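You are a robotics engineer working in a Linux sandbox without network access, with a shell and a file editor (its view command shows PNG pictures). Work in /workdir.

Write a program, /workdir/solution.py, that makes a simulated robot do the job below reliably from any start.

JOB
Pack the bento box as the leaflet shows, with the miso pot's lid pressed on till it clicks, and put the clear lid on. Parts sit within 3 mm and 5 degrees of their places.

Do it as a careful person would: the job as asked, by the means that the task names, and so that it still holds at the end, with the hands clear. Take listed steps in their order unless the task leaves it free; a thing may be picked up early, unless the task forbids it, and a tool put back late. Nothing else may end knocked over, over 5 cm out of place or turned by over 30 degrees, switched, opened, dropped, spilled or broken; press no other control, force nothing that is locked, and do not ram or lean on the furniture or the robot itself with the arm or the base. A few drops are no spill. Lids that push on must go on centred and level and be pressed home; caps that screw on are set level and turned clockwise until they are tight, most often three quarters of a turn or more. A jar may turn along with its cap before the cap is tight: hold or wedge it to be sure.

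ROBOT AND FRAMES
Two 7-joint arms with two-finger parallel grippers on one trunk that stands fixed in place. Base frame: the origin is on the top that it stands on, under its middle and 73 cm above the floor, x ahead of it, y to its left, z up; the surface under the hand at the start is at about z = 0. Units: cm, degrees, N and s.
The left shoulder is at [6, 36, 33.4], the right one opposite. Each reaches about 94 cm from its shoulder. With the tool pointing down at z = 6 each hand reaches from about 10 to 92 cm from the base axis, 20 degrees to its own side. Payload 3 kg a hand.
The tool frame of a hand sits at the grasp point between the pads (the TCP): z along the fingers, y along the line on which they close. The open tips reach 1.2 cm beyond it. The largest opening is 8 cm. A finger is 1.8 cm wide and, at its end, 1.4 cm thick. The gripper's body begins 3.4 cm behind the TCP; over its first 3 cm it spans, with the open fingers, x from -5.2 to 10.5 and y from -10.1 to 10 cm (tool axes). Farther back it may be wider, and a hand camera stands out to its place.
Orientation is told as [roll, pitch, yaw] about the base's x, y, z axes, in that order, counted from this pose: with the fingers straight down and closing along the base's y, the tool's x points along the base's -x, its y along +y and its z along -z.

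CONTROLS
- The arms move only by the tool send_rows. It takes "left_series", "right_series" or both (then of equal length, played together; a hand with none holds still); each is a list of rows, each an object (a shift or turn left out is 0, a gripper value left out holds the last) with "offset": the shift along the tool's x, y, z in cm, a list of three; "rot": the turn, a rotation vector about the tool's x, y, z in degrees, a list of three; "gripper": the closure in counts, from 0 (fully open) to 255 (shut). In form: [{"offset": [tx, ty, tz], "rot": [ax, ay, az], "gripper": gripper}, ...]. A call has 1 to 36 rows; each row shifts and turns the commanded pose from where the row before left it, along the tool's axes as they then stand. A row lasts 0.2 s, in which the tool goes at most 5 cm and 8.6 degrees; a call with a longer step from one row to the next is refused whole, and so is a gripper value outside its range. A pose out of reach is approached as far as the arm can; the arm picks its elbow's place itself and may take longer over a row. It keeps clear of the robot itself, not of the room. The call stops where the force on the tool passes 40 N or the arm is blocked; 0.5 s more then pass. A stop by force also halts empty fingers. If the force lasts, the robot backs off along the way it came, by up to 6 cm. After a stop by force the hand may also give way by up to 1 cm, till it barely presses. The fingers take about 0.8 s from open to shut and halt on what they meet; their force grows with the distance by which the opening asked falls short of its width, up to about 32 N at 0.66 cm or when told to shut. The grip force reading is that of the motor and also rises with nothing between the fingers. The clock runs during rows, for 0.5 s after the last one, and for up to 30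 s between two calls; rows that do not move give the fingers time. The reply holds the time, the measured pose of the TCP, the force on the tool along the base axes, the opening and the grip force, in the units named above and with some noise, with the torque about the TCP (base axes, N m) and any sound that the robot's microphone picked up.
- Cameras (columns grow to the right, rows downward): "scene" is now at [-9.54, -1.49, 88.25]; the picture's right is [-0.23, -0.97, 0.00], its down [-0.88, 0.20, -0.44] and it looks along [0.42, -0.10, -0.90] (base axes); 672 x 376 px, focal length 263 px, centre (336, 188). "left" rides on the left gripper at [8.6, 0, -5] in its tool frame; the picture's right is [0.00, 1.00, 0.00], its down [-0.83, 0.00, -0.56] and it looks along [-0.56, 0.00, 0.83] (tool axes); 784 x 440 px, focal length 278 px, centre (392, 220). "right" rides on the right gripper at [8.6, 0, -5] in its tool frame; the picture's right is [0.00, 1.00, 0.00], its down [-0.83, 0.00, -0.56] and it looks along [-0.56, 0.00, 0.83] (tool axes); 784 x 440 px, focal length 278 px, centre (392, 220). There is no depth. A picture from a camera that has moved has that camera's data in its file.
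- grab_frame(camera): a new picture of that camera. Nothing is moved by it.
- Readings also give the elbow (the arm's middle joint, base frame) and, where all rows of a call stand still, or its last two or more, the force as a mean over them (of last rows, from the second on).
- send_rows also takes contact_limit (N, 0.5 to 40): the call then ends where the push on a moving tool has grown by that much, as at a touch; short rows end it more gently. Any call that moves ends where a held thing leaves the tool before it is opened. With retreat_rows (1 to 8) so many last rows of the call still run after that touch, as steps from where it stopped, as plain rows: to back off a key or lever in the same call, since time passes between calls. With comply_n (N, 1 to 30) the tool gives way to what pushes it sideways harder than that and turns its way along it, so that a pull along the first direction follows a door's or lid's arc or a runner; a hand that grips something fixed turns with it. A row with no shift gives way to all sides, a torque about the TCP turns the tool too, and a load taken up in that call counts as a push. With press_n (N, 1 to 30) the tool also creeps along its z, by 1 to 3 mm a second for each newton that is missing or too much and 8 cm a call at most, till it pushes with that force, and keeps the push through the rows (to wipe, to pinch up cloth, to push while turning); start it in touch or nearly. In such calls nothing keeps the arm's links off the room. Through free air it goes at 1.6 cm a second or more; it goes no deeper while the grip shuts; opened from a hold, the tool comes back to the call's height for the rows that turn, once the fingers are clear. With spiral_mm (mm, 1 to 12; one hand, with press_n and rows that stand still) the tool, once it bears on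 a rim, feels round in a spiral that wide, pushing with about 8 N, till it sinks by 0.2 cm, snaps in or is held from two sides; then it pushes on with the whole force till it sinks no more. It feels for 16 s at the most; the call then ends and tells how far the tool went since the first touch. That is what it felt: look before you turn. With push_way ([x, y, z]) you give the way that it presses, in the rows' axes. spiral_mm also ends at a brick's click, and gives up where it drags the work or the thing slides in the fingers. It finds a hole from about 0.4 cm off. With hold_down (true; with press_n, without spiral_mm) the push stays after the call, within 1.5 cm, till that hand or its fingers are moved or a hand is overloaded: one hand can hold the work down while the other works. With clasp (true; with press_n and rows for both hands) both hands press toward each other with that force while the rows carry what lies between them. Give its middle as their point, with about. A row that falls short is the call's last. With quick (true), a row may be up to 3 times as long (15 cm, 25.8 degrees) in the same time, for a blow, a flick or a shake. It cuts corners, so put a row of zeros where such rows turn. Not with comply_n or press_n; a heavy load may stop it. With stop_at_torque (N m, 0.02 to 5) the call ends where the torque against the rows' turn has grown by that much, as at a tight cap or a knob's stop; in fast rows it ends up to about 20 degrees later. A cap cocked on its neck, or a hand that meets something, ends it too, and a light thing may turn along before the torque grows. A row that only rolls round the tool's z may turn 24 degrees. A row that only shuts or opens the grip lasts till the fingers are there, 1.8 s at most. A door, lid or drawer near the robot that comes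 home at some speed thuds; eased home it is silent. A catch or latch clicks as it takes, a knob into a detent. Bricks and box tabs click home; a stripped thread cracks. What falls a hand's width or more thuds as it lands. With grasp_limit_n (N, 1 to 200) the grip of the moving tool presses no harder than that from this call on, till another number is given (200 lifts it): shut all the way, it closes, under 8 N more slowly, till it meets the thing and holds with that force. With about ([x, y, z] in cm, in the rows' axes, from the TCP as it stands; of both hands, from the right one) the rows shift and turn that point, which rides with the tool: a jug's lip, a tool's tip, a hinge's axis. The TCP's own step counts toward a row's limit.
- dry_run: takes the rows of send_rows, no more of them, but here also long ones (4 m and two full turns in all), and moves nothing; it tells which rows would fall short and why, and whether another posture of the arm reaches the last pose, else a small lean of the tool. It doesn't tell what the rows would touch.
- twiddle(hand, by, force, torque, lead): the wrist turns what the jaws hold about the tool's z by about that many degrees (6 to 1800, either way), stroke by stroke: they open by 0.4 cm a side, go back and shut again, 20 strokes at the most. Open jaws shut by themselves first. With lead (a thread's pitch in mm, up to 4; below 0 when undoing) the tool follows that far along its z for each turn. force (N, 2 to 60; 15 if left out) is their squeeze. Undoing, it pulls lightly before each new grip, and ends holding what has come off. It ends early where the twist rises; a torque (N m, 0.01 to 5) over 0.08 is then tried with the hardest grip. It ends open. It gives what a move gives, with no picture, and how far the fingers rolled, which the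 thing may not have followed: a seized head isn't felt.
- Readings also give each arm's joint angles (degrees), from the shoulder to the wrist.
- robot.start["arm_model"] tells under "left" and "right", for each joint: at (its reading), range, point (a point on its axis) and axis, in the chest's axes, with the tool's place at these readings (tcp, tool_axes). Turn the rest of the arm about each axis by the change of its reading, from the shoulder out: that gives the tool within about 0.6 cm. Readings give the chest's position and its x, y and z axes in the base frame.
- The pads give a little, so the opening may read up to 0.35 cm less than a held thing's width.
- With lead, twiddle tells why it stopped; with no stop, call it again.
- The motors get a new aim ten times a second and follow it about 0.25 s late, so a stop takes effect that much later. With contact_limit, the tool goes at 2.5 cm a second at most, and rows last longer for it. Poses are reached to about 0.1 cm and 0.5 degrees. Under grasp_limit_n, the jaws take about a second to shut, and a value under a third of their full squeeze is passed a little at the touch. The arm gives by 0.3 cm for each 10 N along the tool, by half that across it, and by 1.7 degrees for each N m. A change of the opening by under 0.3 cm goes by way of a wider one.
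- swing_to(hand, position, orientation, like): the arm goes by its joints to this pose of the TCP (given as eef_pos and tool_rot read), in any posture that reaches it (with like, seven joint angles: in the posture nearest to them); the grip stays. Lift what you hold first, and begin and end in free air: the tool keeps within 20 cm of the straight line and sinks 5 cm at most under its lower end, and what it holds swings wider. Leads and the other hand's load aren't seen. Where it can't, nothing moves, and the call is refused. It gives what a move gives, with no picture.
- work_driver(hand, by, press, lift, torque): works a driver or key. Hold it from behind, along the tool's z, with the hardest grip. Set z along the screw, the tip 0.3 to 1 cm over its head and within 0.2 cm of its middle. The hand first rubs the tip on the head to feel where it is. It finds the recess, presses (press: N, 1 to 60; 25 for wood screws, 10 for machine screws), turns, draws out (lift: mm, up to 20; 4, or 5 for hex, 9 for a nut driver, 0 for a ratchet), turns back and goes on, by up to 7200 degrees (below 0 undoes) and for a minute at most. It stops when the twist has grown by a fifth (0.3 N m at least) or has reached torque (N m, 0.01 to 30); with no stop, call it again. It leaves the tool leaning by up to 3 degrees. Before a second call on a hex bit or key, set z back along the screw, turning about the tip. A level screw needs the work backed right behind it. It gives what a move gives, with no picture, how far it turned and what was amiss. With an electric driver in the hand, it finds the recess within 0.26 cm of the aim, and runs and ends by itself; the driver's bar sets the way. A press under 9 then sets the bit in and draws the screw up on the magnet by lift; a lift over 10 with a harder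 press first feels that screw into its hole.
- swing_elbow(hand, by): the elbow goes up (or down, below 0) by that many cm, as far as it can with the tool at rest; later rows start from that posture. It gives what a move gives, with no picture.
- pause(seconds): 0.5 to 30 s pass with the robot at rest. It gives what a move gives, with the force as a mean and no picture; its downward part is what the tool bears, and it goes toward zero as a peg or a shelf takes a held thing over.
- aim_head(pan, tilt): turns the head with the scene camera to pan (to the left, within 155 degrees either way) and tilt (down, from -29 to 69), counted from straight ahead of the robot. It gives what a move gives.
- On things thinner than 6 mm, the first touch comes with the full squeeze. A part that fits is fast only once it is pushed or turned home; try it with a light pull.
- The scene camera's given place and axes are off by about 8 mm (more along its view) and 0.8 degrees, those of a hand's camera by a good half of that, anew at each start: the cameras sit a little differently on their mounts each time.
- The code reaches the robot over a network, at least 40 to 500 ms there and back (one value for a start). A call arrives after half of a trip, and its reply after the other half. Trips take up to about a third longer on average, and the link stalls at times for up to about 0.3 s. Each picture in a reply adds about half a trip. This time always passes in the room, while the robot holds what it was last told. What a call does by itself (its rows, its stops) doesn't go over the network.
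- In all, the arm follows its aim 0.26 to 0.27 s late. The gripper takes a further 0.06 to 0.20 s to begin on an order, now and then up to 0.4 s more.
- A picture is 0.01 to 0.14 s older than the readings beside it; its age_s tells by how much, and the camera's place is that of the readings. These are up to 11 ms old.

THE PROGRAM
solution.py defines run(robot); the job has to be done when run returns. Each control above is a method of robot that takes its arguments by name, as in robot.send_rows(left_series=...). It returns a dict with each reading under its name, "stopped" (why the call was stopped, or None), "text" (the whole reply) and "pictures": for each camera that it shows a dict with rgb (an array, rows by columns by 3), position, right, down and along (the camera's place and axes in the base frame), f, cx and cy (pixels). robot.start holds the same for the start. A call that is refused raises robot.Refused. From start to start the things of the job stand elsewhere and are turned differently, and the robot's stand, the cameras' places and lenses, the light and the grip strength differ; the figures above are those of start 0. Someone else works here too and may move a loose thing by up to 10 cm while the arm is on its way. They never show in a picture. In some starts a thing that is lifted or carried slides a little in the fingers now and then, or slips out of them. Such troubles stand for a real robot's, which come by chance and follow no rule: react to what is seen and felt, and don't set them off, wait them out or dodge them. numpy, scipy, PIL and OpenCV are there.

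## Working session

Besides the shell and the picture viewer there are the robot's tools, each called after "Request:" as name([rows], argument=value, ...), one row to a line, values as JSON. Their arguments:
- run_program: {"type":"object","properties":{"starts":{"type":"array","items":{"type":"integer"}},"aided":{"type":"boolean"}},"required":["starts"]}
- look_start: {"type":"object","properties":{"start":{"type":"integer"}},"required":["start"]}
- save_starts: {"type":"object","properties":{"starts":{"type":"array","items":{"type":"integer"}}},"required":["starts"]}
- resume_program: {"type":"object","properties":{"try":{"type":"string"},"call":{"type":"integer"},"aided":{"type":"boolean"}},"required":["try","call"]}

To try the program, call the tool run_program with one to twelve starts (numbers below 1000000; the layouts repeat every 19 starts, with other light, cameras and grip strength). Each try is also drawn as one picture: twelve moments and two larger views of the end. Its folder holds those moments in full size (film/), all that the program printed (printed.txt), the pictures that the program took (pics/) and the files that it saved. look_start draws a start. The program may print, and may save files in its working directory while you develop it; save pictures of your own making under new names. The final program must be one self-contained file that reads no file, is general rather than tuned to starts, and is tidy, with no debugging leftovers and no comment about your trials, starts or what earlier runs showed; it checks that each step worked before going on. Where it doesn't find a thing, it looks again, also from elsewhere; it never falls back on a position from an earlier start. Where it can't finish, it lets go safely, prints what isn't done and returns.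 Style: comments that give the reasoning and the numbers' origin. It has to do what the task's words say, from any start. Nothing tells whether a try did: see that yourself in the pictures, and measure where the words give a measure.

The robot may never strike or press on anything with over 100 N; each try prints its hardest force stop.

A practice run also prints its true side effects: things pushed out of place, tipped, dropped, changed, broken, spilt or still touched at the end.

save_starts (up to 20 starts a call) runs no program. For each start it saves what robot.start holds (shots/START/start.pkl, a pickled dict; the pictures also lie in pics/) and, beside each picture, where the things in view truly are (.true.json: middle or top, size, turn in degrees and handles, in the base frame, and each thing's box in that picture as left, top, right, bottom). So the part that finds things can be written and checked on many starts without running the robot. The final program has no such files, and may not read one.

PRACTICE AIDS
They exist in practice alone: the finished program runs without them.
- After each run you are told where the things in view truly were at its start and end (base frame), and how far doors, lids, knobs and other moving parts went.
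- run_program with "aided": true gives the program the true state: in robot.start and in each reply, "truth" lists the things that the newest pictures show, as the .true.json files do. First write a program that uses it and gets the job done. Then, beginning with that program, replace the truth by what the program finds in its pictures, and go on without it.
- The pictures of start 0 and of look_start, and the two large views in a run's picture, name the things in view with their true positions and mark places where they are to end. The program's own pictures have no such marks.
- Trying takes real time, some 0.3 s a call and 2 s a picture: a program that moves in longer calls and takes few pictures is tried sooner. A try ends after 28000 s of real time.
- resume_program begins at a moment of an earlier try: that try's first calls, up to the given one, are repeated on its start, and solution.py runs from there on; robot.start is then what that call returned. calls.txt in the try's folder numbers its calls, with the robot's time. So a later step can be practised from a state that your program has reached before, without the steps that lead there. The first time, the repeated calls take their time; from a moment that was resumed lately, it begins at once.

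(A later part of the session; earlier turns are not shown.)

```bash
cd /workdir; cat src/30_job.py | sed -n '520,900p'; cat src/25_dev.py; cat build.sh; cat /tmp/exp.py
```

```text
        return arm.move(raised(arm.aim, height), step=0.5) and arm.holding

    def carry(self, part, held, place, put):
        """Carries the load over its place in the box, wherever that is by then.

        Gives the tool's pose that sets it down, or None if it did not get there.
        """
        arm = self.arm
        height = RIM + (4.0 if part is CLEAR_LID else 1.3) - held[2]
        if not self.lift(height):
            return None
        # The clear lid's frame would be taken for the box's rim.
        for fresh in (part is CLEAR_LID, True):
            tool = tool_to_put(compose(self.box, place), held, put)
            if not (arm.move(*arm.route(arm.aim, raised(tool, height), height), step=1.5) and arm.holding):
                return None
            if fresh or self.box_still(self.look()):
                note('   carried', arm.opening, None if fresh else DEV.slide(arm, part, held))  # DEV
                return tool
            self.locate_box()

    def bring(self, thing, place):
        """One attempt to bring a thing to its place in the box. Tells whether it was put there."""
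        part = thing.part
        grip, put, direct = self.plan(thing, compose(self.box, place))
        note('BRING', part.name, thing.pose, grip.arm.side, grip.tool, '%.2f' % grip.opening, 'put', put, direct, self.arm.joints[2])  # DEV
        # The plan has settled which way round the thing goes in.
        end = compose(put[:4], relative(grip.tool[:4], thing.pose))
        place = np.append(place[:3], end[3] - self.box[3])
        held = self.take(thing, grip)
        if held is None:
            return False
        arm, done = self.arm, False
        # It stays level if the hand keeps the pitch at which it really gripped.
        put[4] = arm.at[4]
        if direct:
            for _ in range(1 if part is CLEAR_LID else 2):
                tool = self.carry(part, held, place, put)
                done = tool is not None and self.put_in(part, tool)
                if done or tool is None or not arm.holding:
                    break
                note('   BLOCKED', arm.at - tool, DEV.mark(self, 'blocked'))  # DEV
                arm.move(raised(arm.aim, tool[2] - place[2] + RIM + 1.5), step=2.0)
                if part is not CLEAR_LID:
                    self.locate_box()
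        else:
            tool = tool_to_put(end, held, put)
            if (self.lift(TRAVEL) and arm.travel(raised(tool, TRAVEL), step=1.5)
                    and self.set_down(tool, 0.05)):
                thing.pose = end
                return False
        if done:
            thing.pose = compose(self.box, place)
        elif arm.holding:
            self.put_back()
            self.locate_box()
        else:
            note('   LOST', arm.at, arm.opening, DEV.mark(self, 'lost'))  # DEV
            thing.pose[:2] = arm.at[:2]
            arm.move(raised(arm.aim, max(arm.aim[2], TRAVEL)), step=2.0)
            self.find(thing)
        return done

    def put_in(self, part, tool):
        """Lowers the load into its place and lets go. Keeps hold of it if it is blocked."""
        if part in DIVIDERS:
            return self.slot_in(part, tool)
        if part is POT_LID:
            return self.cap(tool)
        if part is CLEAR_LID:
            return self.cover(tool)
        return self.set_down(tool, part.drop)

    def release(self, by=None):
        """Opens no wider than there is room for in the box, and lifts the hand clear."""
        arm = self.arm
        arm.open_to(arm.opening + (by or (0.38 if arm.opening > 4 else 0.8)))
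        arm.move(raised(arm.aim, max(TRAVEL, arm.aim[2] + 3)), step=2.0)

    def set_down(self, tool, drop):
        arm = self.arm
        low, near = raised(tool, tool[2] + drop), raised(tool, tool[2] + drop + 0.4)
        if arm.feel_to(near) and arm.trim(near, 0.1) and arm.feel_to(low, step=0.25):
            arm.trim(low)
        note('   down', arm.at - tool)  # DEV
        # A thing that has slid down in the fingers lands early; what
        # else it could come down on is at least 2 cm higher.
        if not arm.holding or arm.at[2] > near[2] + 0.4:
            return False
        self.release()
        return True

    def put_back(self):
        """Sets the load down where it was taken from."""
        arm, tool = self.arm, self.origin.tool
        note('   PUT BACK')  # DEV
        arm.travel(raised(tool, TRAVEL + 1), step=3.0)
        arm.feel_to(raised(tool, tool[2] + 3))
        arm.trim(raised(tool, tool[2] + 3))
        arm.feel_to(tool)
        self.release()

    def press(self, tool, top, force):
        """Presses on a top with the shut finger tips. Gives the height at which they met it."""
        arm = self.arm
        arm.shut(200)
        arm.move(raised(tool, arm.aim[2]))
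        arm.feel_to(raised(tool, top + TIP - 0.6), 3, 0.4)
        note('   touched', arm.at[2] - TIP, arm.clicks)  # DEV
        arm.feel_to(raised(tool, top + TIP - 1.6), force, 0.2)
        level = arm.at[2] - TIP
        note('   pressed', level, arm.clicks)  # DEV
        arm.move(raised(arm.aim, max(TRAVEL, level + 3.5)), step=2.0)
        return level

    def slot_in(self, part, tool):
        """A divider has only 1 mm of play at each end, so it goes in one end first.

        That end is dipped below the rim and slid against the wall, which nudges the light
        box along; the other end then has all the play. The gap between the ribs is felt for.
        """
        arm = self.arm
        along, across = (np.append(heading(tool[3] + turn), 0) for turn in (0, 90))
        corner = np.append(self.box[:2], FLOOR) + part.size[0] / 2 * along

        def pose(slide, height, tilt=0.0, aside=0.0):
            tilted = swung(tool, corner, tilt * across)
            tilted[:3] += slide * along + aside * across + [0, 0, height - FLOOR]
            return tilted

        def reach(goal):
            # A push of over 3 N on an end would turn the divider in the fingers.
            free = arm.feel_to(goal, 2.2, 0.3) or arm.feel_to(goal, 2.2, 0.3)
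            note('   slot', free, (arm.at - goal)[:3] @ np.array([along, across, [0, 0, 1]]).T, '%.2f' % (arm.at - goal)[3])  # DEV
            return arm.holding and abs(arm.at[2] - goal[2]) < 0.25
        above, dipped = pose(-0.27, RIM + 0.9, 4), RIM - 0.4
        if not (reach(above) and arm.trim(above, 0.05) and reach(pose(-0.27, dipped, 4))
                and reach(pose(0.22, dipped, 4)) and reach(pose(0.22, dipped))):
            return False
        # The short one is held right above the long one, which the finger tips must not reach.
        lowest = FLOOR if part is LONG_DIVIDER else FLOOR + part.bite + 0.15
        for aside in (0, 0.1, -0.1, 0.2, -0.2):
            note('   aside', aside)  # DEV
            if aside:
                reach(pose(0.14, dipped + 0.1, 0, aside))
                arm.trim(pose(0.14, dipped + 0.1, 0, aside), 0.05)
            if reach(pose(0.14, lowest + 0.7, 0, aside)):
                arm.feel_to(pose(0.14, lowest, 0, aside), 2.2, 0.3)
                self.release()
                top = FLOOR + part.size[2]
                if self.press(arm.at, top, 6) > top + 0.3:
                    raise Trouble(f'the {part.name} has jammed')
                return True
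        return False

    def cap(self, tool):
        """Feels for where the pot's lid sinks over the neck, and presses it till it clicks.

        On top of the neck it stands 0.6 too high, over it 0.15. The neck's
        rounded edge guides it from 1.5 mm off, hence the spacing of the tries.
        """
        arm, clicks = self.arm, self.arm.clicks
        rings = ((0, 0), *product([0.22], (0, 180, 60, 240, 120, 300)), *product([0.42], range(30, 390, 40)))
        for radius, turn in rings:
            spot = tool + np.r_[radius * heading(tool[3] + turn), 0, 0, 0, 0]
            above = raised(spot, tool[2] + 1.2)
            if not (arm.feel_to(above) and arm.trim(above, 0.045) and arm.holding):
                return False
            arm.feel_to(raised(spot, tool[2] - 0.2), 6, 0.15)
            note('   lid touch', radius, turn, arm.at - tool, arm.clicks, arm.force)  # DEV
            if arm.clicks > clicks or arm.at[2] < tool[2] + 0.25:
                break
            arm.move(raised(arm.aim, above[2]), step=0.5)
        else:
            return False
        self.release()
        top = FLOOR + SEATS[POT_LID][1] + POT_LID.size[2]
        for force in (18, 32):
            self.press(spot, top, force)
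            if arm.clicks > clicks:
                return True
        return False

    def cover(self, tool):
        """The clear lid has about 1 mm of play each way, so it goes on one corner first.

        That corner is hooked over the box's from outside and drawn in, which squares the
        light box in it; the other two sides then have all the play as they come down.
        """
        arm = self.arm
        along, across = (np.append(heading(self.box[3] + turn), 0) for turn in (0, 90))
        corner = placed(self.box, [-12.3, 9.3, COVERED])

        def pose(out, height, end=0.0, side=0.0):
            """`end` and `side` are tilts; 2.5 and 3.2 degrees lift the far skirts by 1 cm."""
            tilted = swung(tool, corner, -end * across - side * along)
            tilted[:3] += out * (across - along) + [0, 0, height - COVERED]
            return tilted
        above = pose(0.45, RIM + 0.6, 2.5, 3.2)
        if not (arm.feel_to(above) and arm.trim(above, 0.08)):
            return False
        for stage in ((0.45, RIM - 0.5, 2.5, 3.2), (-0.35, RIM - 0.5, 2.5, 3.2),
                      (-0.35, RIM - 0.5, 2.5), (-0.35, RIM - 0.5), (-0.28, COVERED - 0.1)):
            free = arm.feel_to(pose(*stage), 5, 0.15)
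            note('   cover', stage, free, arm.at - pose(*stage), arm.force)  # DEV
            if not arm.holding or arm.at[2] > pose(*stage)[2] + 0.3:
                return False
        home, top = arm.at.copy(), COVERED + CLEAR_LID.size[2]
        self.release(2.0)
        # With one side still on the rim, the handle would stand 0.5 higher.
        excess = self.press(np.r_[self.box[:3], home[3], 0, 0], top, 12) - top
        if excess > 0.25:
            arm.move(raised(home, arm.aim[2]), opening=self.origin.opening)
            arm.feel_to(raised(home, home[2] + excess))
            arm.shut(CLEAR_LID.force)
            arm.holding = arm.opening > 0.5
        return abs(excess) <= 0.25

    def nudge(self, thing, place):
        """Sets right a thing that is a little off: the finger tips press on its top and slide it.

        There is hardly room to grip it again, and the pads hold better than the lacquer does.
        """
        arm, part, goal = self.arm, thing.part, compose(self.box, place)
        turn = wrap(goal[3] - thing.pose[3], part.period) if part.period else 0.0
        yaw = arm.yaw_for(goal, self.box[3] + 90 + 90 * arm.sign) - turn / 2
        tool = np.r_[thing.pose[:2], place[2] + part.size[2] + TIP, yaw, 0, 0]
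        # A cup is pressed on both sides of its rim.
        arm.travel(raised(tool, TRAVEL), opening=3.9 if part in CUPS else 0)
        near = raised(tool, tool[2] + 0.5)
        if arm.feel_to(near) and arm.trim(near, 0.12) and not arm.feel_to(raised(tool, tool[2] - 0.5), 2, 0.15):
            note('   NUDGE', part.name, relative(self.box, goal)[:2] - relative(self.box, thing.pose)[:2], '%.1f' % turn, 'touch', arm.at - tool)  # DEV
            arm.drag(np.r_[goal[:2] - thing.pose[:2], 0, turn, 0, 0], 3)
            thing.pose = np.r_[goal[:3], thing.pose[3] + turn]
        else:  # DEV
            note('   NO NUDGE', arm.at - tool)  # DEV
        arm.move(raised(arm.aim, arm.aim[2] + 0.6), raised(arm.aim, TRAVEL), step=1.5)

    def shift_ball(self, thing, place):
        """A ball only rocks when its top is dragged, so it is pinched just above its cup's rim."""
        arm, goal = self.arm, compose(self.box, place)
        yaw = arm.yaw_for(goal, self.box[3] + 90 + 90 * arm.sign)
        tool = np.r_[thing.pose[:2], FLOOR + GREEN_CUP.size[2] + TIP, yaw, 0, 0]
        arm.travel(raised(tool, TRAVEL), opening=3.9)
        near = raised(tool, tool[2] + 0.4)
        if arm.feel_to(near) and arm.trim(near) and not arm.feel_to(raised(tool, tool[2] - 0.4), 2, 0.15):
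            note('   PINCH', thing.part.name, relative(self.box, goal)[:2] - relative(self.box, thing.pose)[:2], 'touch', arm.at - tool)  # DEV
            arm.shut(self.pinch)
            # The fingers have centred it; along them it is where it was seen.
            ahead = heading(yaw) * ((thing.pose[:2] - arm.at[:2]) @ heading(yaw))
            end = np.r_[goal[:2] - ahead, arm.at[2] + self.pinch_lift, tool[3:]]
            opening = arm.opening  # DEV
            arm.move(raised(arm.aim, arm.aim[2] + self.pinch_lift), step=0.1)
            arm.feel_to(end, step=0.1)
            arm.trim(end)
            note('   pinched', opening, arm.opening, arm.at - end)  # DEV
            thing.pose = goal
        arm.open_to(3.9)
        arm.move(raised(arm.aim, arm.aim[2] + 1.2), raised(arm.aim, TRAVEL), step=1.0)

    pinch, pinch_lift = 4, 0.2

    def offset(self, thing, place):
        """How far (cm, degrees) a thing is known to be from a place in the box."""
        offset, period = relative(self.box, thing.pose) - place, thing.part.period
        return np.hypot(*offset[:2]), abs(wrap(offset[3], period)) if period else 0.0

    def within_nudge(self, thing, place):
        shift, turn = self.offset(thing, place)
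        return shift < 1.5 and abs(thing.pose[2] - place[2]) < 0.3 and (turn < 30 or thing.part is SUSHI)

    def on_seat(self, part, place):
        """A part's place, shifted to where its seat really is."""
        return np.r_[relative(self.box, self.seat(part).pose)[:2], place[2:]]

    def settle(self, thing, place):
        """Nudges a thing till it is seen to be well within 3 mm and 5 degrees of its place."""
        part = thing.part
        # Ribs hold the dividers and the rim holds the clear lid; touch has shown them to be home.
        if part in DIVIDERS or part is CLEAR_LID:
            self.locate_box() if part in DIVIDERS else self.look_down_on(self.box, 28, CAMERA_DOWN)  # DEV
            note('RESULT', part.name, 'true', DEV.result(part, thing.pose, place, self.box))  # DEV
            return True
        # A ball has to be at its place and in the middle of its cup, so it goes between the two.
        marks = [place]
        if part in BALLS:
            marks.append(self.on_seat(part, place))
        # The pictures are good to 0.5 mm and a nudge to 1 mm; the demand eases with each try.
        for share in (0.6, 0.6, 0.65, 0.7, 0.75, 0.8, 0.85, 0.9):
            if not self.inspect(thing):
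                self.find(thing)
                return False
            shift, turn = max(self.offset(thing, mark) for mark in marks)
            note('RESULT', part.name, (relative(self.box, thing.pose) - place)[:2], '%.2f %.1f' % (shift, turn), 'true', DEV.result(part, thing.pose, place, self.box))  # DEV
            # The fingers keep off the open pot: it is set right by its lid.
            if max(shift / 0.3, turn / 5) < share or part is POT and shift < 0.7:
                return True
            if part is POT or not self.within_nudge(thing, place):
                return False
            (self.shift_ball if part in BALLS else self.nudge)(thing, np.mean(marks, axis=0))
        return False

    def pack_one(self, part, place):
        for attempt in range(8):
            self.arm.lift_elbow()
            thing = min((thing for thing in self.things if thing.part is part and thing.place is None),
                        key=lambda thing: apart(thing.pose, compose(self.box, place)))
            if attempt and part is POT_LID and not covers(BOX, self.box, thing.pose):
                self.inspect(self.seat(part))
            aim = self.on_seat(part, place) if part in SEATS else place
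            if part in BALLS:
                aim = (aim + place) / 2
            there = part not in (*DIVIDERS, POT, POT_LID, CLEAR_LID) and self.within_nudge(thing, place)
            if (there or self.bring(thing, aim)) and self.settle(thing, place):
                thing.place = place
                return
        raise Trouble(f'the {part.name} could not be packed')

    def review(self):
        """Before the lid goes on, the food is looked over once more, in case any was jostled."""
        note('REVIEW')  # DEV
        for thing in list(self.things):
            place = thing.place
            if place is not None and thing.part not in (*DIVIDERS, POT) and not self.settle(thing, place):
                thing.place = None
                self.pack_one(thing.part, place)
        self.locate_box()

    def pack(self):
        self.use(self.arms['right'])
        self.find_box()
        self.calibrate()
        self.survey()
        for part, place in LEAFLET:
            if part is CLEAR_LID:
                self.review()
            self.pack_one(part, np.array(place, float))

    def withdraw(self):
        if self.arm.holding:
            self.put_back()
        self.arm.park()


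def run(robot):
    robot = DEV.wrap(robot)  # DEV
    packer = Packer(robot)
    try:
        packer.pack()
    except (Trouble, robot.Refused) as trouble:
        steps = [part.name for part, _ in LEAFLET]
        for thing in packer.things:
            if thing.place is not None:
                steps.remove(thing.part.name)
        print(f'Stopped: {trouble}. Not done: {", ".join(steps)}.')
    packer.withdraw()
import pickle,sys,traceback
np.set_printoptions(suppress=True,precision=2,linewidth=250)
TRACE=open('trace.txt','w',buffering=1)
NOTES=open('notes.txt','w',buffering=1)
def note(*a): print(*[('%.2f'%x if isinstance(x,float) else x) for x in a if x is not None],file=NOTES)
class Dev:
    def __init__(s): s.log=[];s.T=None;s.tag=None;s.calls=0;s.clock=0
    def wrap(s,robot):
        class R:
            Refused=robot.Refused;start=robot.start
            def __getattr__(_,n):
                def call(**k):
                    s.calls+=1;r=getattr(robot,n)(**k);s.clock=r.get('clock',s.clock)
                    try:
                        fr=[x.name for x in traceback.extract_stack()[-8:-1] if x.name not in('_send','move','<listcomp>','<genexpr>')][-3:];me=sys._getframe(1).f_locals.get('self');me=me if isinstance(me,Arm) else me.arm;sd=me.side
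                        if n=='dry_run': print(s.calls,n,sd,'/'.join(fr),r['text'][:600].replace('\n',' | '),file=TRACE)
                        elif n!='grab_frame':
                            at=np.r_[r[sd+'_eef_pos'],r[sd+'_tool_rot'][::-1]];e=at-me.aim;e[3]=wrap(e[3])
                            print(s.calls,'t%.0f'%s.clock,n[:5],sd[0],'/'.join(fr),'n%d'%len(k.get(sd+'_series',[])),'at',at.round(1),'e',e,'o%.2f'%r[sd+'_opening'],'F',np.round(r[sd+'_wrist_force'],1),'J',np.round(r[sd+'_joint angles']).astype(int),s.extra(r,300),file=TRACE)
                    except Exception as x: print(s.calls,n,'trace failed',repr(x),file=TRACE)
                    if n=='grab_frame':
                        s.T=r.get('truth');f=sys._getframe(1);P=f.f_locals['self'];a=P.arm
                        names=[x.name for x in traceback.extract_stack()[-6:-1] if x.name not in('look','look_from','look_down_on','<listcomp>','mark')]
                        s.log.append(dict(tag=s.tag or names[-1],side=a.side,truth=s.T or [],at=a.at,opening=a.opening,holding=a.holding,mount=P.mounts.get(a.side),box=P.box,call=s.calls,colour=P.colours.get(a.side),things=[(t.part.name,t.pose.copy()) for t in P.things]));s.tag=None
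                        pickle.dump(s.log,open('log.pkl','wb'));note('   [pic %d call %d t %.0f %s]'%(len(s.log)-1,s.calls,s.clock,s.log[-1]['tag']))
                    elif 'heard' in r.get('text','') or (r.get('stopped') and 'as much as was asked' not in r.get('text','')): note('   <%d>'%s.calls,s.extra(r))
                    return r
                return call
        return R()
    def extra(s,a,n=110):
        t=a['text'] if isinstance(a,dict) else a.text
        return ' | '.join(l[:n].replace('; the commanded pose is now the measured one','') for l in t.split('\n') if not l.startswith(('left','right','chest','head','clock','truth','stops so far')))
    def true(s,part,near):
        c=[t for t in s.T or [] if t['name']==part.name]
        if not c: return None,None
        t=min(c,key=lambda t:apart(t['centre'],near));return np.array([*t['centre'][:2],t['foot_top_z'][0],t['yaw']],float),t
    def error(s,part,pose):
        p,t=s.true(part,pose)
        if p is None: return None
        e=pose-p;e[3]=wrap(e[3],part.period) if part.period else 0
        return 'err %s'%e+(' tilt %d'%t['tilt'] if t['tilt']>1 else '')
    def slide(s,arm,part,held):
        p,t=s.true(part,arm.at)
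        if p is None: return None
        e=relative(arm.at[:4],p)-held;e[3]=wrap(e[3],part.period) if part.period else 0
        return 'slide %s tilt %d'%(e,t['tilt'])
    def result(s,part,pose,place,box):
        p,t=s.true(part,pose);b,_=s.true(BOX,pose)
        if p is None or b is None: return None
        b[3]=-90+wrap(b[3]+90,180);b[3]=np.clip(box[3],b[3]-.5,b[3]+.5);e=relative(b,p)-place;e[3]=wrap(e[3],part.period) if part.period else 0
        return '%s tilt %d top %.1f'%(e,t['tilt'],t['foot_top_z'][1])
    def mark(s,P,tag): s.tag=tag;P.look()
DEV=Dev()


#!/bin/bash
cd /workdir
if [ "$1" = final ]; then cat src/00_head.py src/10_arm.py src/20_vision.py src/30_job.py | grep -v '# DEV$' > solution.py
else cat src/00_head.py src/10_arm.py src/20_vision.py src/25_dev.py src/30_job.py $1 > solution.py; fi
(cd /tmp && python3 -c "import runpy;runpy.run_path('/workdir/solution.py')"); python3 -m pyflakes solution.py 2>/dev/null | head
def run(robot):
    robot=DEV.wrap(robot);P=Packer(robot)
    b=[t for t in robot.start['truth'] if t['name']=='bento box'][0]['centre']
    start={(31,-9):0,(29,-3):9,(31,-5):2,(26,-4):5,(30,-2):6,(28,-3):8}[round(b[0]),round(b[1])]
    P.use(P.arms['right']);P.find_box();P.calibrate();P.survey()
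    L=[(a,np.array(b,float)) for a,b in LEAFLET]
    if start in (0,9):
        lift=P.lift
        def lift2(h):
            DEV.mark(P,'gripped');note('TILT',DEV.true(CLEAR_LID,P.arm.at))
            r=lift(h);DEV.mark(P,'lifted');note('TILT',DEV.true(CLEAR_LID,P.arm.at));return r
        P.lift=lift2
        put=P.put_in
        def put2(*a):
            DEV.mark(P,'arrived');note('TILT',DEV.true(CLEAR_LID,P.arm.at),DEV.true(BOX,P.arm.at));return put(*a)
        P.put_in=put2
        P.use(P.arms['left']);P.locate_box()
        try: P.pack_one(*L[-1])
        except Trouble as t: note('TROUBLE',str(t))
        P.withdraw();return
    P.pack_one(*L[7]);P.pack_one(*L[8])
    rng=np.random.default_rng(start)
    for k in (9,10):
        part,place=L[k];t=[t for t in P.things if t.part is part][0]
        if start in (2,5): object.__setattr__(part,'bite',part.bite-.28);object.__setattr__(part,'drop',part.drop-.33)
        for _ in range(4):
            P.arm.lift_elbow();t=[t for t in P.things if t.part is part][0]
            if P.bring(t,place): break
        t.place=place;cup=P.seat(part)
        def rep(tag,goal):
            P.inspect(t);note(tag,part.name,'goal',goal[:2]-place[:2],'seen',(relative(P.box,t.pose)-place)[:2],'true',DEV.result(part,t.pose,place,P.box),'cup',DEV.result(cup.part,cup.pose,cup.place,P.box))
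        rep('BALL put',place)
        for j in range(6):
            P.pinch,P.pinch_lift=[(4,.2),(8,.2),(4,.1)][j//2]
            goal=place.copy()
            if j%2==0: goal[:2]+=.35*heading(rng.uniform(0,360))
            P.shift_ball(t,goal);rep('BALL %s %s'%(P.pinch,P.pinch_lift),goal)
    P.pack_one(*L[13])
    seat=P.on_seat;off={2:(.3,0),5:(0,.3),6:(0,0),8:(-.15,-.1)}[start]
    P.on_seat=lambda a,b:seat(a,b)+[*off,0,0]
    P.pack_one(*L[14]);P.withdraw()
```

```bash
cd /workdir; for s in 6 8; do echo == $s; grep -E "lid touch|touched|pressed|pot" runs/022_start$s/notes.txt | head -70; done
```

```text
== 6
found pot lid [ 47.29 -13.39   0.   -90.  ] 0.9976709
found miso pot [ 46.94  -8.65   0.   -90.  ] 0.9758913 err [0.04 0.15 0.   0.  ]
BRING miso pot [ 46.94  -8.65   0.   -90.  ] right [46.94 -8.65  2.2   0.    0.    0.  ] 3.25 put [ 26.61 -11.77   2.7   93.91   0.     0.  ] True 0.60
   see miso pot [ 46.81  -8.64   0.   -90.  ] 0.89 err [-0.09  0.16  0.    0.  ]
   see miso pot [ 26.57 -11.48   0.5    3.99] 0.42 err [-0.03  0.12  0.    0.  ]
RESULT miso pot [-0.34 -0.03] 0.34 0.0 true [-0.29 -0.06  0.    0.  ] tilt 0 top 3.1
BRING pot lid [ 47.29 -13.39   0.   -90.  ] right [ 47.29 -13.39   1.5    0.     0.     0.  ] 4.50 put [ 26.56 -11.41   4.    93.99   0.     0.  ] True 14.40
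   see pot lid [ 47.2  -13.47   0.   -90.  ] 1.00
   FIND pot lid [ 41.27 -19.75   0.   -90.  ] 0.9878093
   see miso pot [ 26.52 -11.49   0.5    4.  ] 0.44 err [-0.08  0.11  0.    0.  ]
BRING pot lid [ 41.27 -19.75   0.   -90.  ] right [ 41.27 -19.75   1.5  -30.     0.     0.  ] 3.55 put [ 26.56 -11.44   4.    93.9    0.     0.  ] True 15.80
   see pot lid [ 41.23 -19.76   0.   -90.  ] 0.92
   lid touch 0 0 [ 0.05 -0.01  0.2   0.08 -0.1   0.2 ] 0 [0.2 0.  0.5]
   touched 4.33 0
   pressed 4.28 0
   touched 3.13 0
   pressed 3.12 0
   FIND pot lid [ 26.08  -7.07   0.5  -90.  ] 0.48289332
found pot lid [ 26.03  -7.14   0.5  -90.  ] 0.93911815
BRING pot lid [ 26.03  -7.14   0.5  -90.  ] right [ 26.18  -7.     2.   135.     0.     0.  ] 4.50 put [ 26.74 -11.4    4.    93.95   0.     0.  ] True 26.60
   see pot lid [ 26.09  -7.11   0.5  -90.01] 0.66
   lid touch 0 0 [ 0.06  0.05  0.54  0.04 -0.1   0.  ] 0 [ 0.3 -0.1  1.4]
   lid touch 0.22 0 [ 0.07  0.2   0.54  0.04 -0.1   0.  ] 0 [-0.4  0.3  0.8]
   lid touch 0.22 180 [ 0.03 -0.16  0.51  0.14  0.    0.  ] 0 [ 0.  -0.1  1. ]
   lid touch 0.22 60 [-0.18  0.11  0.46  0.14  0.   -0.1 ] 0 [ 0.  -0.4  2.2]
   lid touch 0.22 240 [ 0.23 -0.07  0.46 -0.36 -0.1  -0.1 ] 0 [ 0.2 -0.3  2.7]
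   lid touch 0.22 120 [-0.16 -0.08  0.43  0.04  0.    0.  ] 0 [-0.5  0.7  2. ]
   lid touch 0.22 300 [0.22 0.13 0.41 0.04 0.   0.  ] 0 [-0.1 -0.1  2.8]
   lid touch 0.42 30 [-0.17  0.31  0.41  0.04  0.    0.  ] 0 [-0.1 -1.1  2.2]
   lid touch 0.42 70 [-0.41  0.12  0.43  0.14  0.   -0.1 ] 0 [-0.9 -0.1  2.9]
   lid touch 0.42 110 [-0.38 -0.13  0.4   0.14  0.    0.  ] 0 [0.  0.8 2.4]
   lid touch 0.42 150 [-0.13 -0.43  0.4   0.04  0.    0.  ] 0 [-0.3  0.   2.4]
   lid touch 0.42 190 [ 0.05 -0.37  0.41  0.04  0.    0.  ] 0 [0.  0.2 2.4]
   lid touch 0.42 230 [ 0.38 -0.25  0.41  0.04  0.    0.  ] 0 [ 0.2 -0.4  1.6]
   lid touch 0.42 270 [0.49 0.1  0.39 0.04 0.   0.  ] 0 [0.  0.3 3.3]
   lid touch 0.42 310 [0.31 0.29 0.4  0.04 0.   0.  ] 0 [-0.4  0.8  2.6]
   lid touch 0.42 350 [ 0.1   0.49  0.4  -0.36  0.    0.  ] 0 [0.2 0.4 1.4]
   lid touch 0 0 [ 0.05  0.07  0.42 -0.22  0.   -0.2 ] 0 [0.7 0.4 2. ]
   lid touch 0.22 0 [-0.04  0.23  0.39  0.18 -0.2  -0.1 ] 0 [0.1 0.1 2.4]
   lid touch 0.22 180 [-0.02 -0.17  0.39  0.18 -0.2   0.  ] 0 [0.2 0.6 2. ]
   lid touch 0.22 60 [-0.21  0.15  0.41 -0.22 -0.2   0.  ] 0 [ 0.5 -0.3  3. ]
   lid touch 0.22 240 [ 0.14 -0.09  0.41 -0.12  0.1  -0.2 ] 0 [-1.2  0.3  1.9]
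   lid touch 0.22 120 [-0.16 -0.07  0.4  -0.12 -0.1   0.1 ] 0 [0.2 0.1 0.9]
   lid touch 0.22 300 [ 0.18  0.15  0.39  0.18 -0.1  -0.2 ] 0 [0.3 0.7 2. ]
   lid touch 0.42 30 [-0.21  0.38  0.38 -0.22 -0.2   0.3 ] 0 [0.2 0.4 2.2]
   lid touch 0.42 70 [-0.4   0.12  0.4   0.08  0.    0.4 ] 0 [-0.6  0.3  1.7]
   lid touch 0.42 110 [-0.36 -0.11  0.41 -0.02  0.1  -0.2 ] 0 [-0.2  0.4  2.7]
   lid touch 0.42 150 [-0.12 -0.33  0.41 -0.12  0.1  -0.2 ] 0 [ 0.4 -0.6  2.7]
   lid touch 0.42 190 [ 0.22 -0.42  0.37 -0.12 -0.5   0.2 ] 0 [0.  0.  3.7]
   lid touch 0.42 230 [ 0.34 -0.18  0.37 -0.02 -0.1   0.  ] 0 [-1.2  0.   3.1]
   lid touch 0.42 270 [ 0.41  0.08  0.39 -0.12 -0.1   0.  ] 0 [0.4 0.2 3. ]
   lid touch 0.42 310 [0.38 0.27 0.38 0.48 0.   0.  ] 0 [1.3 0.1 2.9]
   lid touch 0.42 350 [ 0.14  0.5   0.38 -0.12  0.    0.  ] 0 [ 0.8 -0.8  3.5]
BRING pot lid [ 25.98  -7.18   0.5  -90.25] right [ 26.12  -7.04   2.   134.75   0.     0.  ] 4.50 put [ 26.62 -11.4    4.    93.66   0.     0.  ] True 0.70
   see pot lid [ 26.06  -6.98   0.5  -90.26] 0.05
   see pot lid [ 26.14  -6.97   0.5  -90.26] 0.27
   see pot lid [ 26.07  -7.04   0.5  -90.26] 0.05
   see pot lid [ 26.24  -6.82   0.5  -90.26] 0.08
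   FIND pot lid [ 26.    -7.18   0.5  -90.27] 0.00
found pot lid [ 26.16  -6.94   0.5  -90.  ] 0.9453126
BRING pot lid [ 26.16  -6.94   0.5  -90.  ] right [ 26.16  -6.94   2.   135.     0.     0.  ] 4.50 put [ 26.44 -11.41   4.    93.64   0.     0.  ] True 8.80
   see pot lid [ 26.17  -6.91   0.5  -89.93] 0.58
   lid touch 0 0 [ 0.09  0.08  0.58 -0.08 -0.1   0.3 ] 0 [0.9 0.  1.8]
   lid touch 0.22 0 [-0.01  0.29  0.56 -0.08  0.   -0.2 ] 0 [-0.6 -0.9  3. ]
   lid touch 0.22 180 [ 0.14 -0.17  0.57 -0.08  0.   -0.1 ] 0 [-0.6 -0.4  1.8]
   lid touch 0.22 60 [-0.22  0.15  0.56 -0.08  0.   -0.1 ] 0 [-0.1 -0.1  2.2]
   lid touch 0.22 240 [ 0.32 -0.01  0.56 -0.08  0.   -0.2 ] 0 [0.2 0.4 2.3]
   lid touch 0.22 120 [-0.2  -0.07  0.6  -0.08 -0.1   0.  ] 0 [-0.8  0.8  1.1]
   lid touch 0.22 300 [ 0.24  0.15  0.56  0.32 -0.1   0.  ] 0 [-0.8  0.8  2.1]
   lid touch 0.42 30 [-0.23  0.4   0.55 -0.18 -0.1   0.  ] 0 [-1.3 -0.5  1.6]
== 8
found pot lid [ 45.58 -21.45   0.   -90.  ] 0.99806905
found miso pot [ 48.77 -10.74   0.   -90.  ] 1.00 err [ 0.07 -0.14  0.    0.  ]
BRING miso pot [ 48.77 -10.74   0.   -90.  ] left [ 48.77 -10.74   2.2   -0.     0.     0.  ] 4.20 put [ 24.25 -13.36   2.7  -87.     0.     0.  ] True 51.20
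   see miso pot [ 48.78 -10.64   0.   -90.  ] 0.90 err [ 0.08 -0.04  0.    0.  ]
   see miso pot [  24.27  -13.22    0.5  -177.06] 0.80 err [ 0.07 -0.02  0.    0.  ]
RESULT miso pot [-0.02 -0.04] 0.05 0.0 true [-0.02 -0.    0.    0.  ] tilt 0 top 3.1
BRING pot lid [ 45.58 -21.45   0.   -90.  ] left [ 45.58 -21.45   1.5  -30.     0.     0.  ] 4.50 put [ 24.17 -13.12   4.   -87.03   0.     0.  ] True 2.40
   see pot lid [ 45.53 -21.35   0.   -90.  ] 1.00
   lid touch 0 0 [ 0.06 -0.01  0.11 -0.07  0.   -0.1 ] 0 [-0.9 -0.9  2. ]
   touched 3.72 1
   pressed 3.64 1
   see pot lid [  24.34  -13.14    2.5  -147.03] 0.63
RESULT pot lid [-0.1   0.05] 0.11 0.0 true
```

```bash
cd /workdir; grep -n -B12 -A14 "touched 4.33" runs/022_start6/notes.txt; grep -n "cap/\|press/\|/cap\|release" runs/022_start6/trace.txt | head -5; awk '/put_in\/cap|cap\//{c++} c>0 && c<18' runs/022_start6/trace.txt | head -24 | cut -c1-330; ls runs/022_start6 runs/022_start6/film; cat tools/vis2.py
```

```text
224-   see miso pot [ 26.52 -11.49   0.5    4.  ] 0.44 err [-0.08  0.11  0.    0.  ]
225-   rim [-0.04 -0.05  0.   -0.05] 0.90
226-BRING pot lid [ 41.27 -19.75   0.   -90.  ] right [ 41.27 -19.75   1.5  -30.     0.     0.  ] 3.55 put [ 26.56 -11.44   4.    93.9    0.     0.  ] True 15.80
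227-   [pic 65 call 346 t 481 sight]
228-   see pot lid [ 41.23 -19.76   0.   -90.  ] 0.92
229-   shut [ 0.01  0.01  0.11 -0.1  -0.2   0.2 ] 3.05
230-   [pic 66 call 352 t 494 carry]
231-   box still? [ 0.28 -0.39  0.   -0.72] 0.78 err [-0.04  0.12  0.   -0.1 ]
232-   [pic 67 call 354 t 496 locate_box]
233-   box [ 0.06  0.06  0.   -0.08] 1.00 err [ 0.02  0.18  0.   -0.18]
234-   carried 3.05
235-   lid touch 0 0 [ 0.05 -0.01  0.2   0.08 -0.1   0.2 ] 0 [0.2 0.  0.5]
236:   touched 4.33 0
237-   pressed 4.28 0
238-   touched 3.13 0
239-   pressed 3.12 0
240-   [pic 68 call 375 t 525 lost]
241-   LOST [ 26.78 -11.32   8.43  93.7   -0.2   -0.2 ] 0.03
242-   [pic 69 call 378 t 528 locate_box]
243-   box [-0.09 -0.03  0.    0.12] 0.68 err [-0.07  0.15  0.   -0.05]
244-   [pic 70 call 380 t 529 find]
245-   FIND pot lid [ 26.08  -7.07   0.5  -90.  ] 0.48289332
246-   [pic 71 call 382 t 533 survey]
247-   [pic 72 call 384 t 536 survey]
248-   [pic 73 call 386 t 540 survey]
249-found bento lid [  27.07  -31.56    0.   -111.35] 0.92 err [-0.03  0.24  0.   -0.35]
250-found pot lid [ 26.03  -7.14   0.5  -90.  ] 0.93911815
24:36 t67 send_ r set_down/release/open_to n1 at [ 35.3 -10.2   3.8  93.8   0.3   0.1] e [ 0.01  0.08 -0.03  0.22  0.19  0.  ] o5.15 F [-0.5  0.9 -0.2] J [ 18  18  17 154 -31  10 -30] 
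25:37 t69 send_ r put_in/set_down/release n3 at [ 35.3 -10.3   8.5  93.8   0.3   0.1] e [-0.   -0.03 -0.03  0.22  0.19  0.  ] o5.15 F [-1.4 -0.4  0.9] J [  7   8  31 157 -15  17 -42] 
47:65 t108 send_ r set_down/release/open_to n1 at [35.1 -4.9  3.7 93.5 -0.1  0.4] e [ 0.14 -0.18 -0.21 -0.4   0.    0.14] o5.14 F [ 0.7  0.4 -0.9] J [ 12  23  27 147 -39  16 -18] 
48:66 t109 send_ r put_in/set_down/release n3 at [34.9 -4.9  8.3 93.5 -0.1  0.4] e [ 0.01 -0.18 -0.16 -0.4   0.    0.14] o5.14 F [ 0.4 -1.   0.3] J [  2  15  40 150 -26  21 -28] 
76:100 t156 send_ r set_down/release/open_to n1 at [ 35.6 -10.2   3.9  93.5   0.1   0.2] e [ 0.    0.04  0.11 -0.03 -0.1   0.11] o3.74 F [-0.8  0.1  0.7] J [ 40  16   0 155  -1   9 -52] 
356 t501 send_ r put_in/cap/feel_to n5 at [ 26.7 -11.4   5.2  93.5   0.   -0.1] e [-0.09 -0.09 -0.15 -0.44  0.3  -0.2 ] o3.05 F [-0.4 -0.8  0.5] J [ 36   8   9 168 -17   4 -32] 
357 t502 send_ r put_in/cap/trim n1 at [ 26.6 -11.4   5.2  93.9  -0.2   0.4] e [-0.09 -0.14 -0.16 -0.19  0.23  0.24] o3.05 F [ 0.2 -1.1 -1. ] J [ 34   8  12 168 -14   5 -34] 
358 t503 send_ r put_in/cap/trim n1 at [ 26.6 -11.4   5.2  94.   -0.5  -0.2] e [-0.08 -0.2  -0.2   0.03 -0.07 -0.11] o3.05 F [-0.4 -0.3  0.2] J [ 36   8  10 168 -16   4 -32] 
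359 t504 send_ r put_in/cap/trim n1 at [ 26.6 -11.3   5.4  93.5   0.   -0.1] e [-0.14 -0.1  -0.11 -0.29  0.24 -0.14] o3.05 F [ 0.  -0.1  0.4] J [ 36   8  10 168 -16   5 -32] 
360 t505 send_ r put_in/cap/trim n1 at [ 26.6 -11.4   5.3  93.5   0.   -0.1] e [-0.09 -0.19 -0.17 -0.44  0.37 -0.2 ] o3.05 F [ 0.6  0.1 -0.3] J [ 36   8   9 168 -17   4 -32] 
361 t505 send_ r put_in/cap/trim n1 at [ 26.6 -11.4   5.3  93.7  -0.4   0.1] e [-0.11 -0.2  -0.16 -0.38  0.1  -0.07] o3.05 F [ 0.1 -0.4 -0.2] J [ 34   8  11 168 -15   4 -33] 
362 t508 send_ r put_in/cap/feel_to n10 at [ 26.7 -11.4   4.3  93.8  -0.3   0.2] e [-0.06 -0.21  0.24 -0.31 -0.    0.14] o3.05 F [0.2 0.  0.5] J [ 38  10   6 167 -18   2 -31] stopped in row 10 (right hand): the force on the tool changed by as much as was asked; the commanded pose now lies on the row's line, as far along as the t
363 t509 send_ r cap/release/open_to n1 at [ 26.7 -11.4   4.3  93.8  -0.3   0.2] e [0. 0. 0. 0. 0. 0.] o3.81 F [-0.1  0.7  0.9] J [ 38  10   6 167 -18   2 -31] 
364 t510 send_ r put_in/cap/release n3 at [ 26.6 -11.4   8.4  93.7  -0.4   0.2] e [-0.01  0.   -0.05 -0.1  -0.1   0.  ] o3.81 F [-1.1 -1.  -0.3] J [ 27  -1  24 170   5  11 -47] 
365 t511 send_ r cap/press/shut n1 at [ 26.6 -11.4   8.5  93.7  -0.4   0.2] e [-0.03  0.02 -0.02 -0.1  -0.1   0.  ] o0.03 F [-0.5  0.2 -0.1] J [ 27  -1  24 170   4  11 -47] 
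366 t512 send_ r put_in/cap/press n1 at [ 26.6 -11.3   8.5  93.7  -0.2  -0.3] e [-0.02  0.04  0.04 -0.02  0.   -0.3 ] o0.03 F [ 0.6 -0.5 -0.8] J [ 27  -2  24 170   3  11 -45] 
367 t515 send_ r cap/press/feel_to n11 at [ 26.6 -11.4   5.5  93.7  -0.2   0.1] e [-0.03  0.06  1.37 -0.04  0.   -0.2 ] o0.03 F [-0.2  0.4  0.6] J [ 30   7  15 168 -18   5 -31] stopped in row 10 (right hand): the force on the tool changed by as much as was asked; the commanded pose now lies on the row's line, as far along as the
368 t516 send_ r cap/press/feel_to n12 at [ 26.7 -11.4   5.5  93.7  -0.1  -0.1] e [ 0.05  0.    2.28 -0.02  0.1  -0.1 ] o0.03 F [ 0.3 -1.3  5.3] J [ 31   8  13 168 -20   5 -30] stopped in row 5 (right hand): the force on the tool changed by as much as was asked; the commanded pose now lies on the row's line, as far along as the 
369 t517 send_ r put_in/cap/press n2 at [ 26.4 -11.3   8.4  93.7  -0.2   0. ] e [-0.24  0.08 -0.11  0.   -0.1   0.1 ] o0.03 F [-0.6  0.1  0. ] J [ 24  -1  27 170   4  11 -46] 
370 t518 send_ r cap/press/shut n1 at [ 26.4 -11.3   8.4  93.7  -0.2  -0.1] e [-0.21  0.08 -0.09  0.   -0.1   0.  ] o0.03 F [-0.3  0.3  0.2] J [ 24  -1  27 170   3  11 -46] 
371 t519 send_ r put_in/cap/press n1 at [ 26.4 -11.4   8.4  93.7  -0.2  -0.1] e [-0.18 -0.02 -0.11 -0.02  0.   -0.1 ] o0.03 F [ 0.3 -0.2  0.5] J [ 24  -1  27 170   4  11 -46] 
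372 t522 send_ r cap/press/feel_to n11 at [ 26.8 -11.4   4.3  93.7  -0.2   0.4] e [-0.04 -0.    0.02 -0.04  0.    0.3 ] o0.03 F [-0.8  0.   0.4] J [ 33  11  10 167 -24   3 -27] stopped in row 11 (right hand): the force on the tool changed by as much as was asked; the commanded pose now lies on the row's line, as far along as the
runs/022_start6:
calls.txt
film
film.png
log.pkl
notes.txt
pics
printed.txt
solution.py
trace.txt

runs/022_start6/film:
00_0s.png
01_58s.png
02_95s.png
03_156s.png
04_219s.png
05_342s.png
06_473s.png
07_686s.png
08_801s.png
09_1000s.png
10_1168s.png
11_1409s.png
exec(open('/workdir/tools/vis.py').read())
def view_of(l,mount=None):
    m=l.get('mount') if mount is None else mount
    v=View(picture(l['file']),np.zeros(6) if m is None else m,l['opening'],l.get('holding',l['tag']=='bring'));v.balance(table_colour(v,l.get('colour')));return v
def truth_of(l,name): return [tpose(t) for t in l['truth'] if t['name']==name]
```

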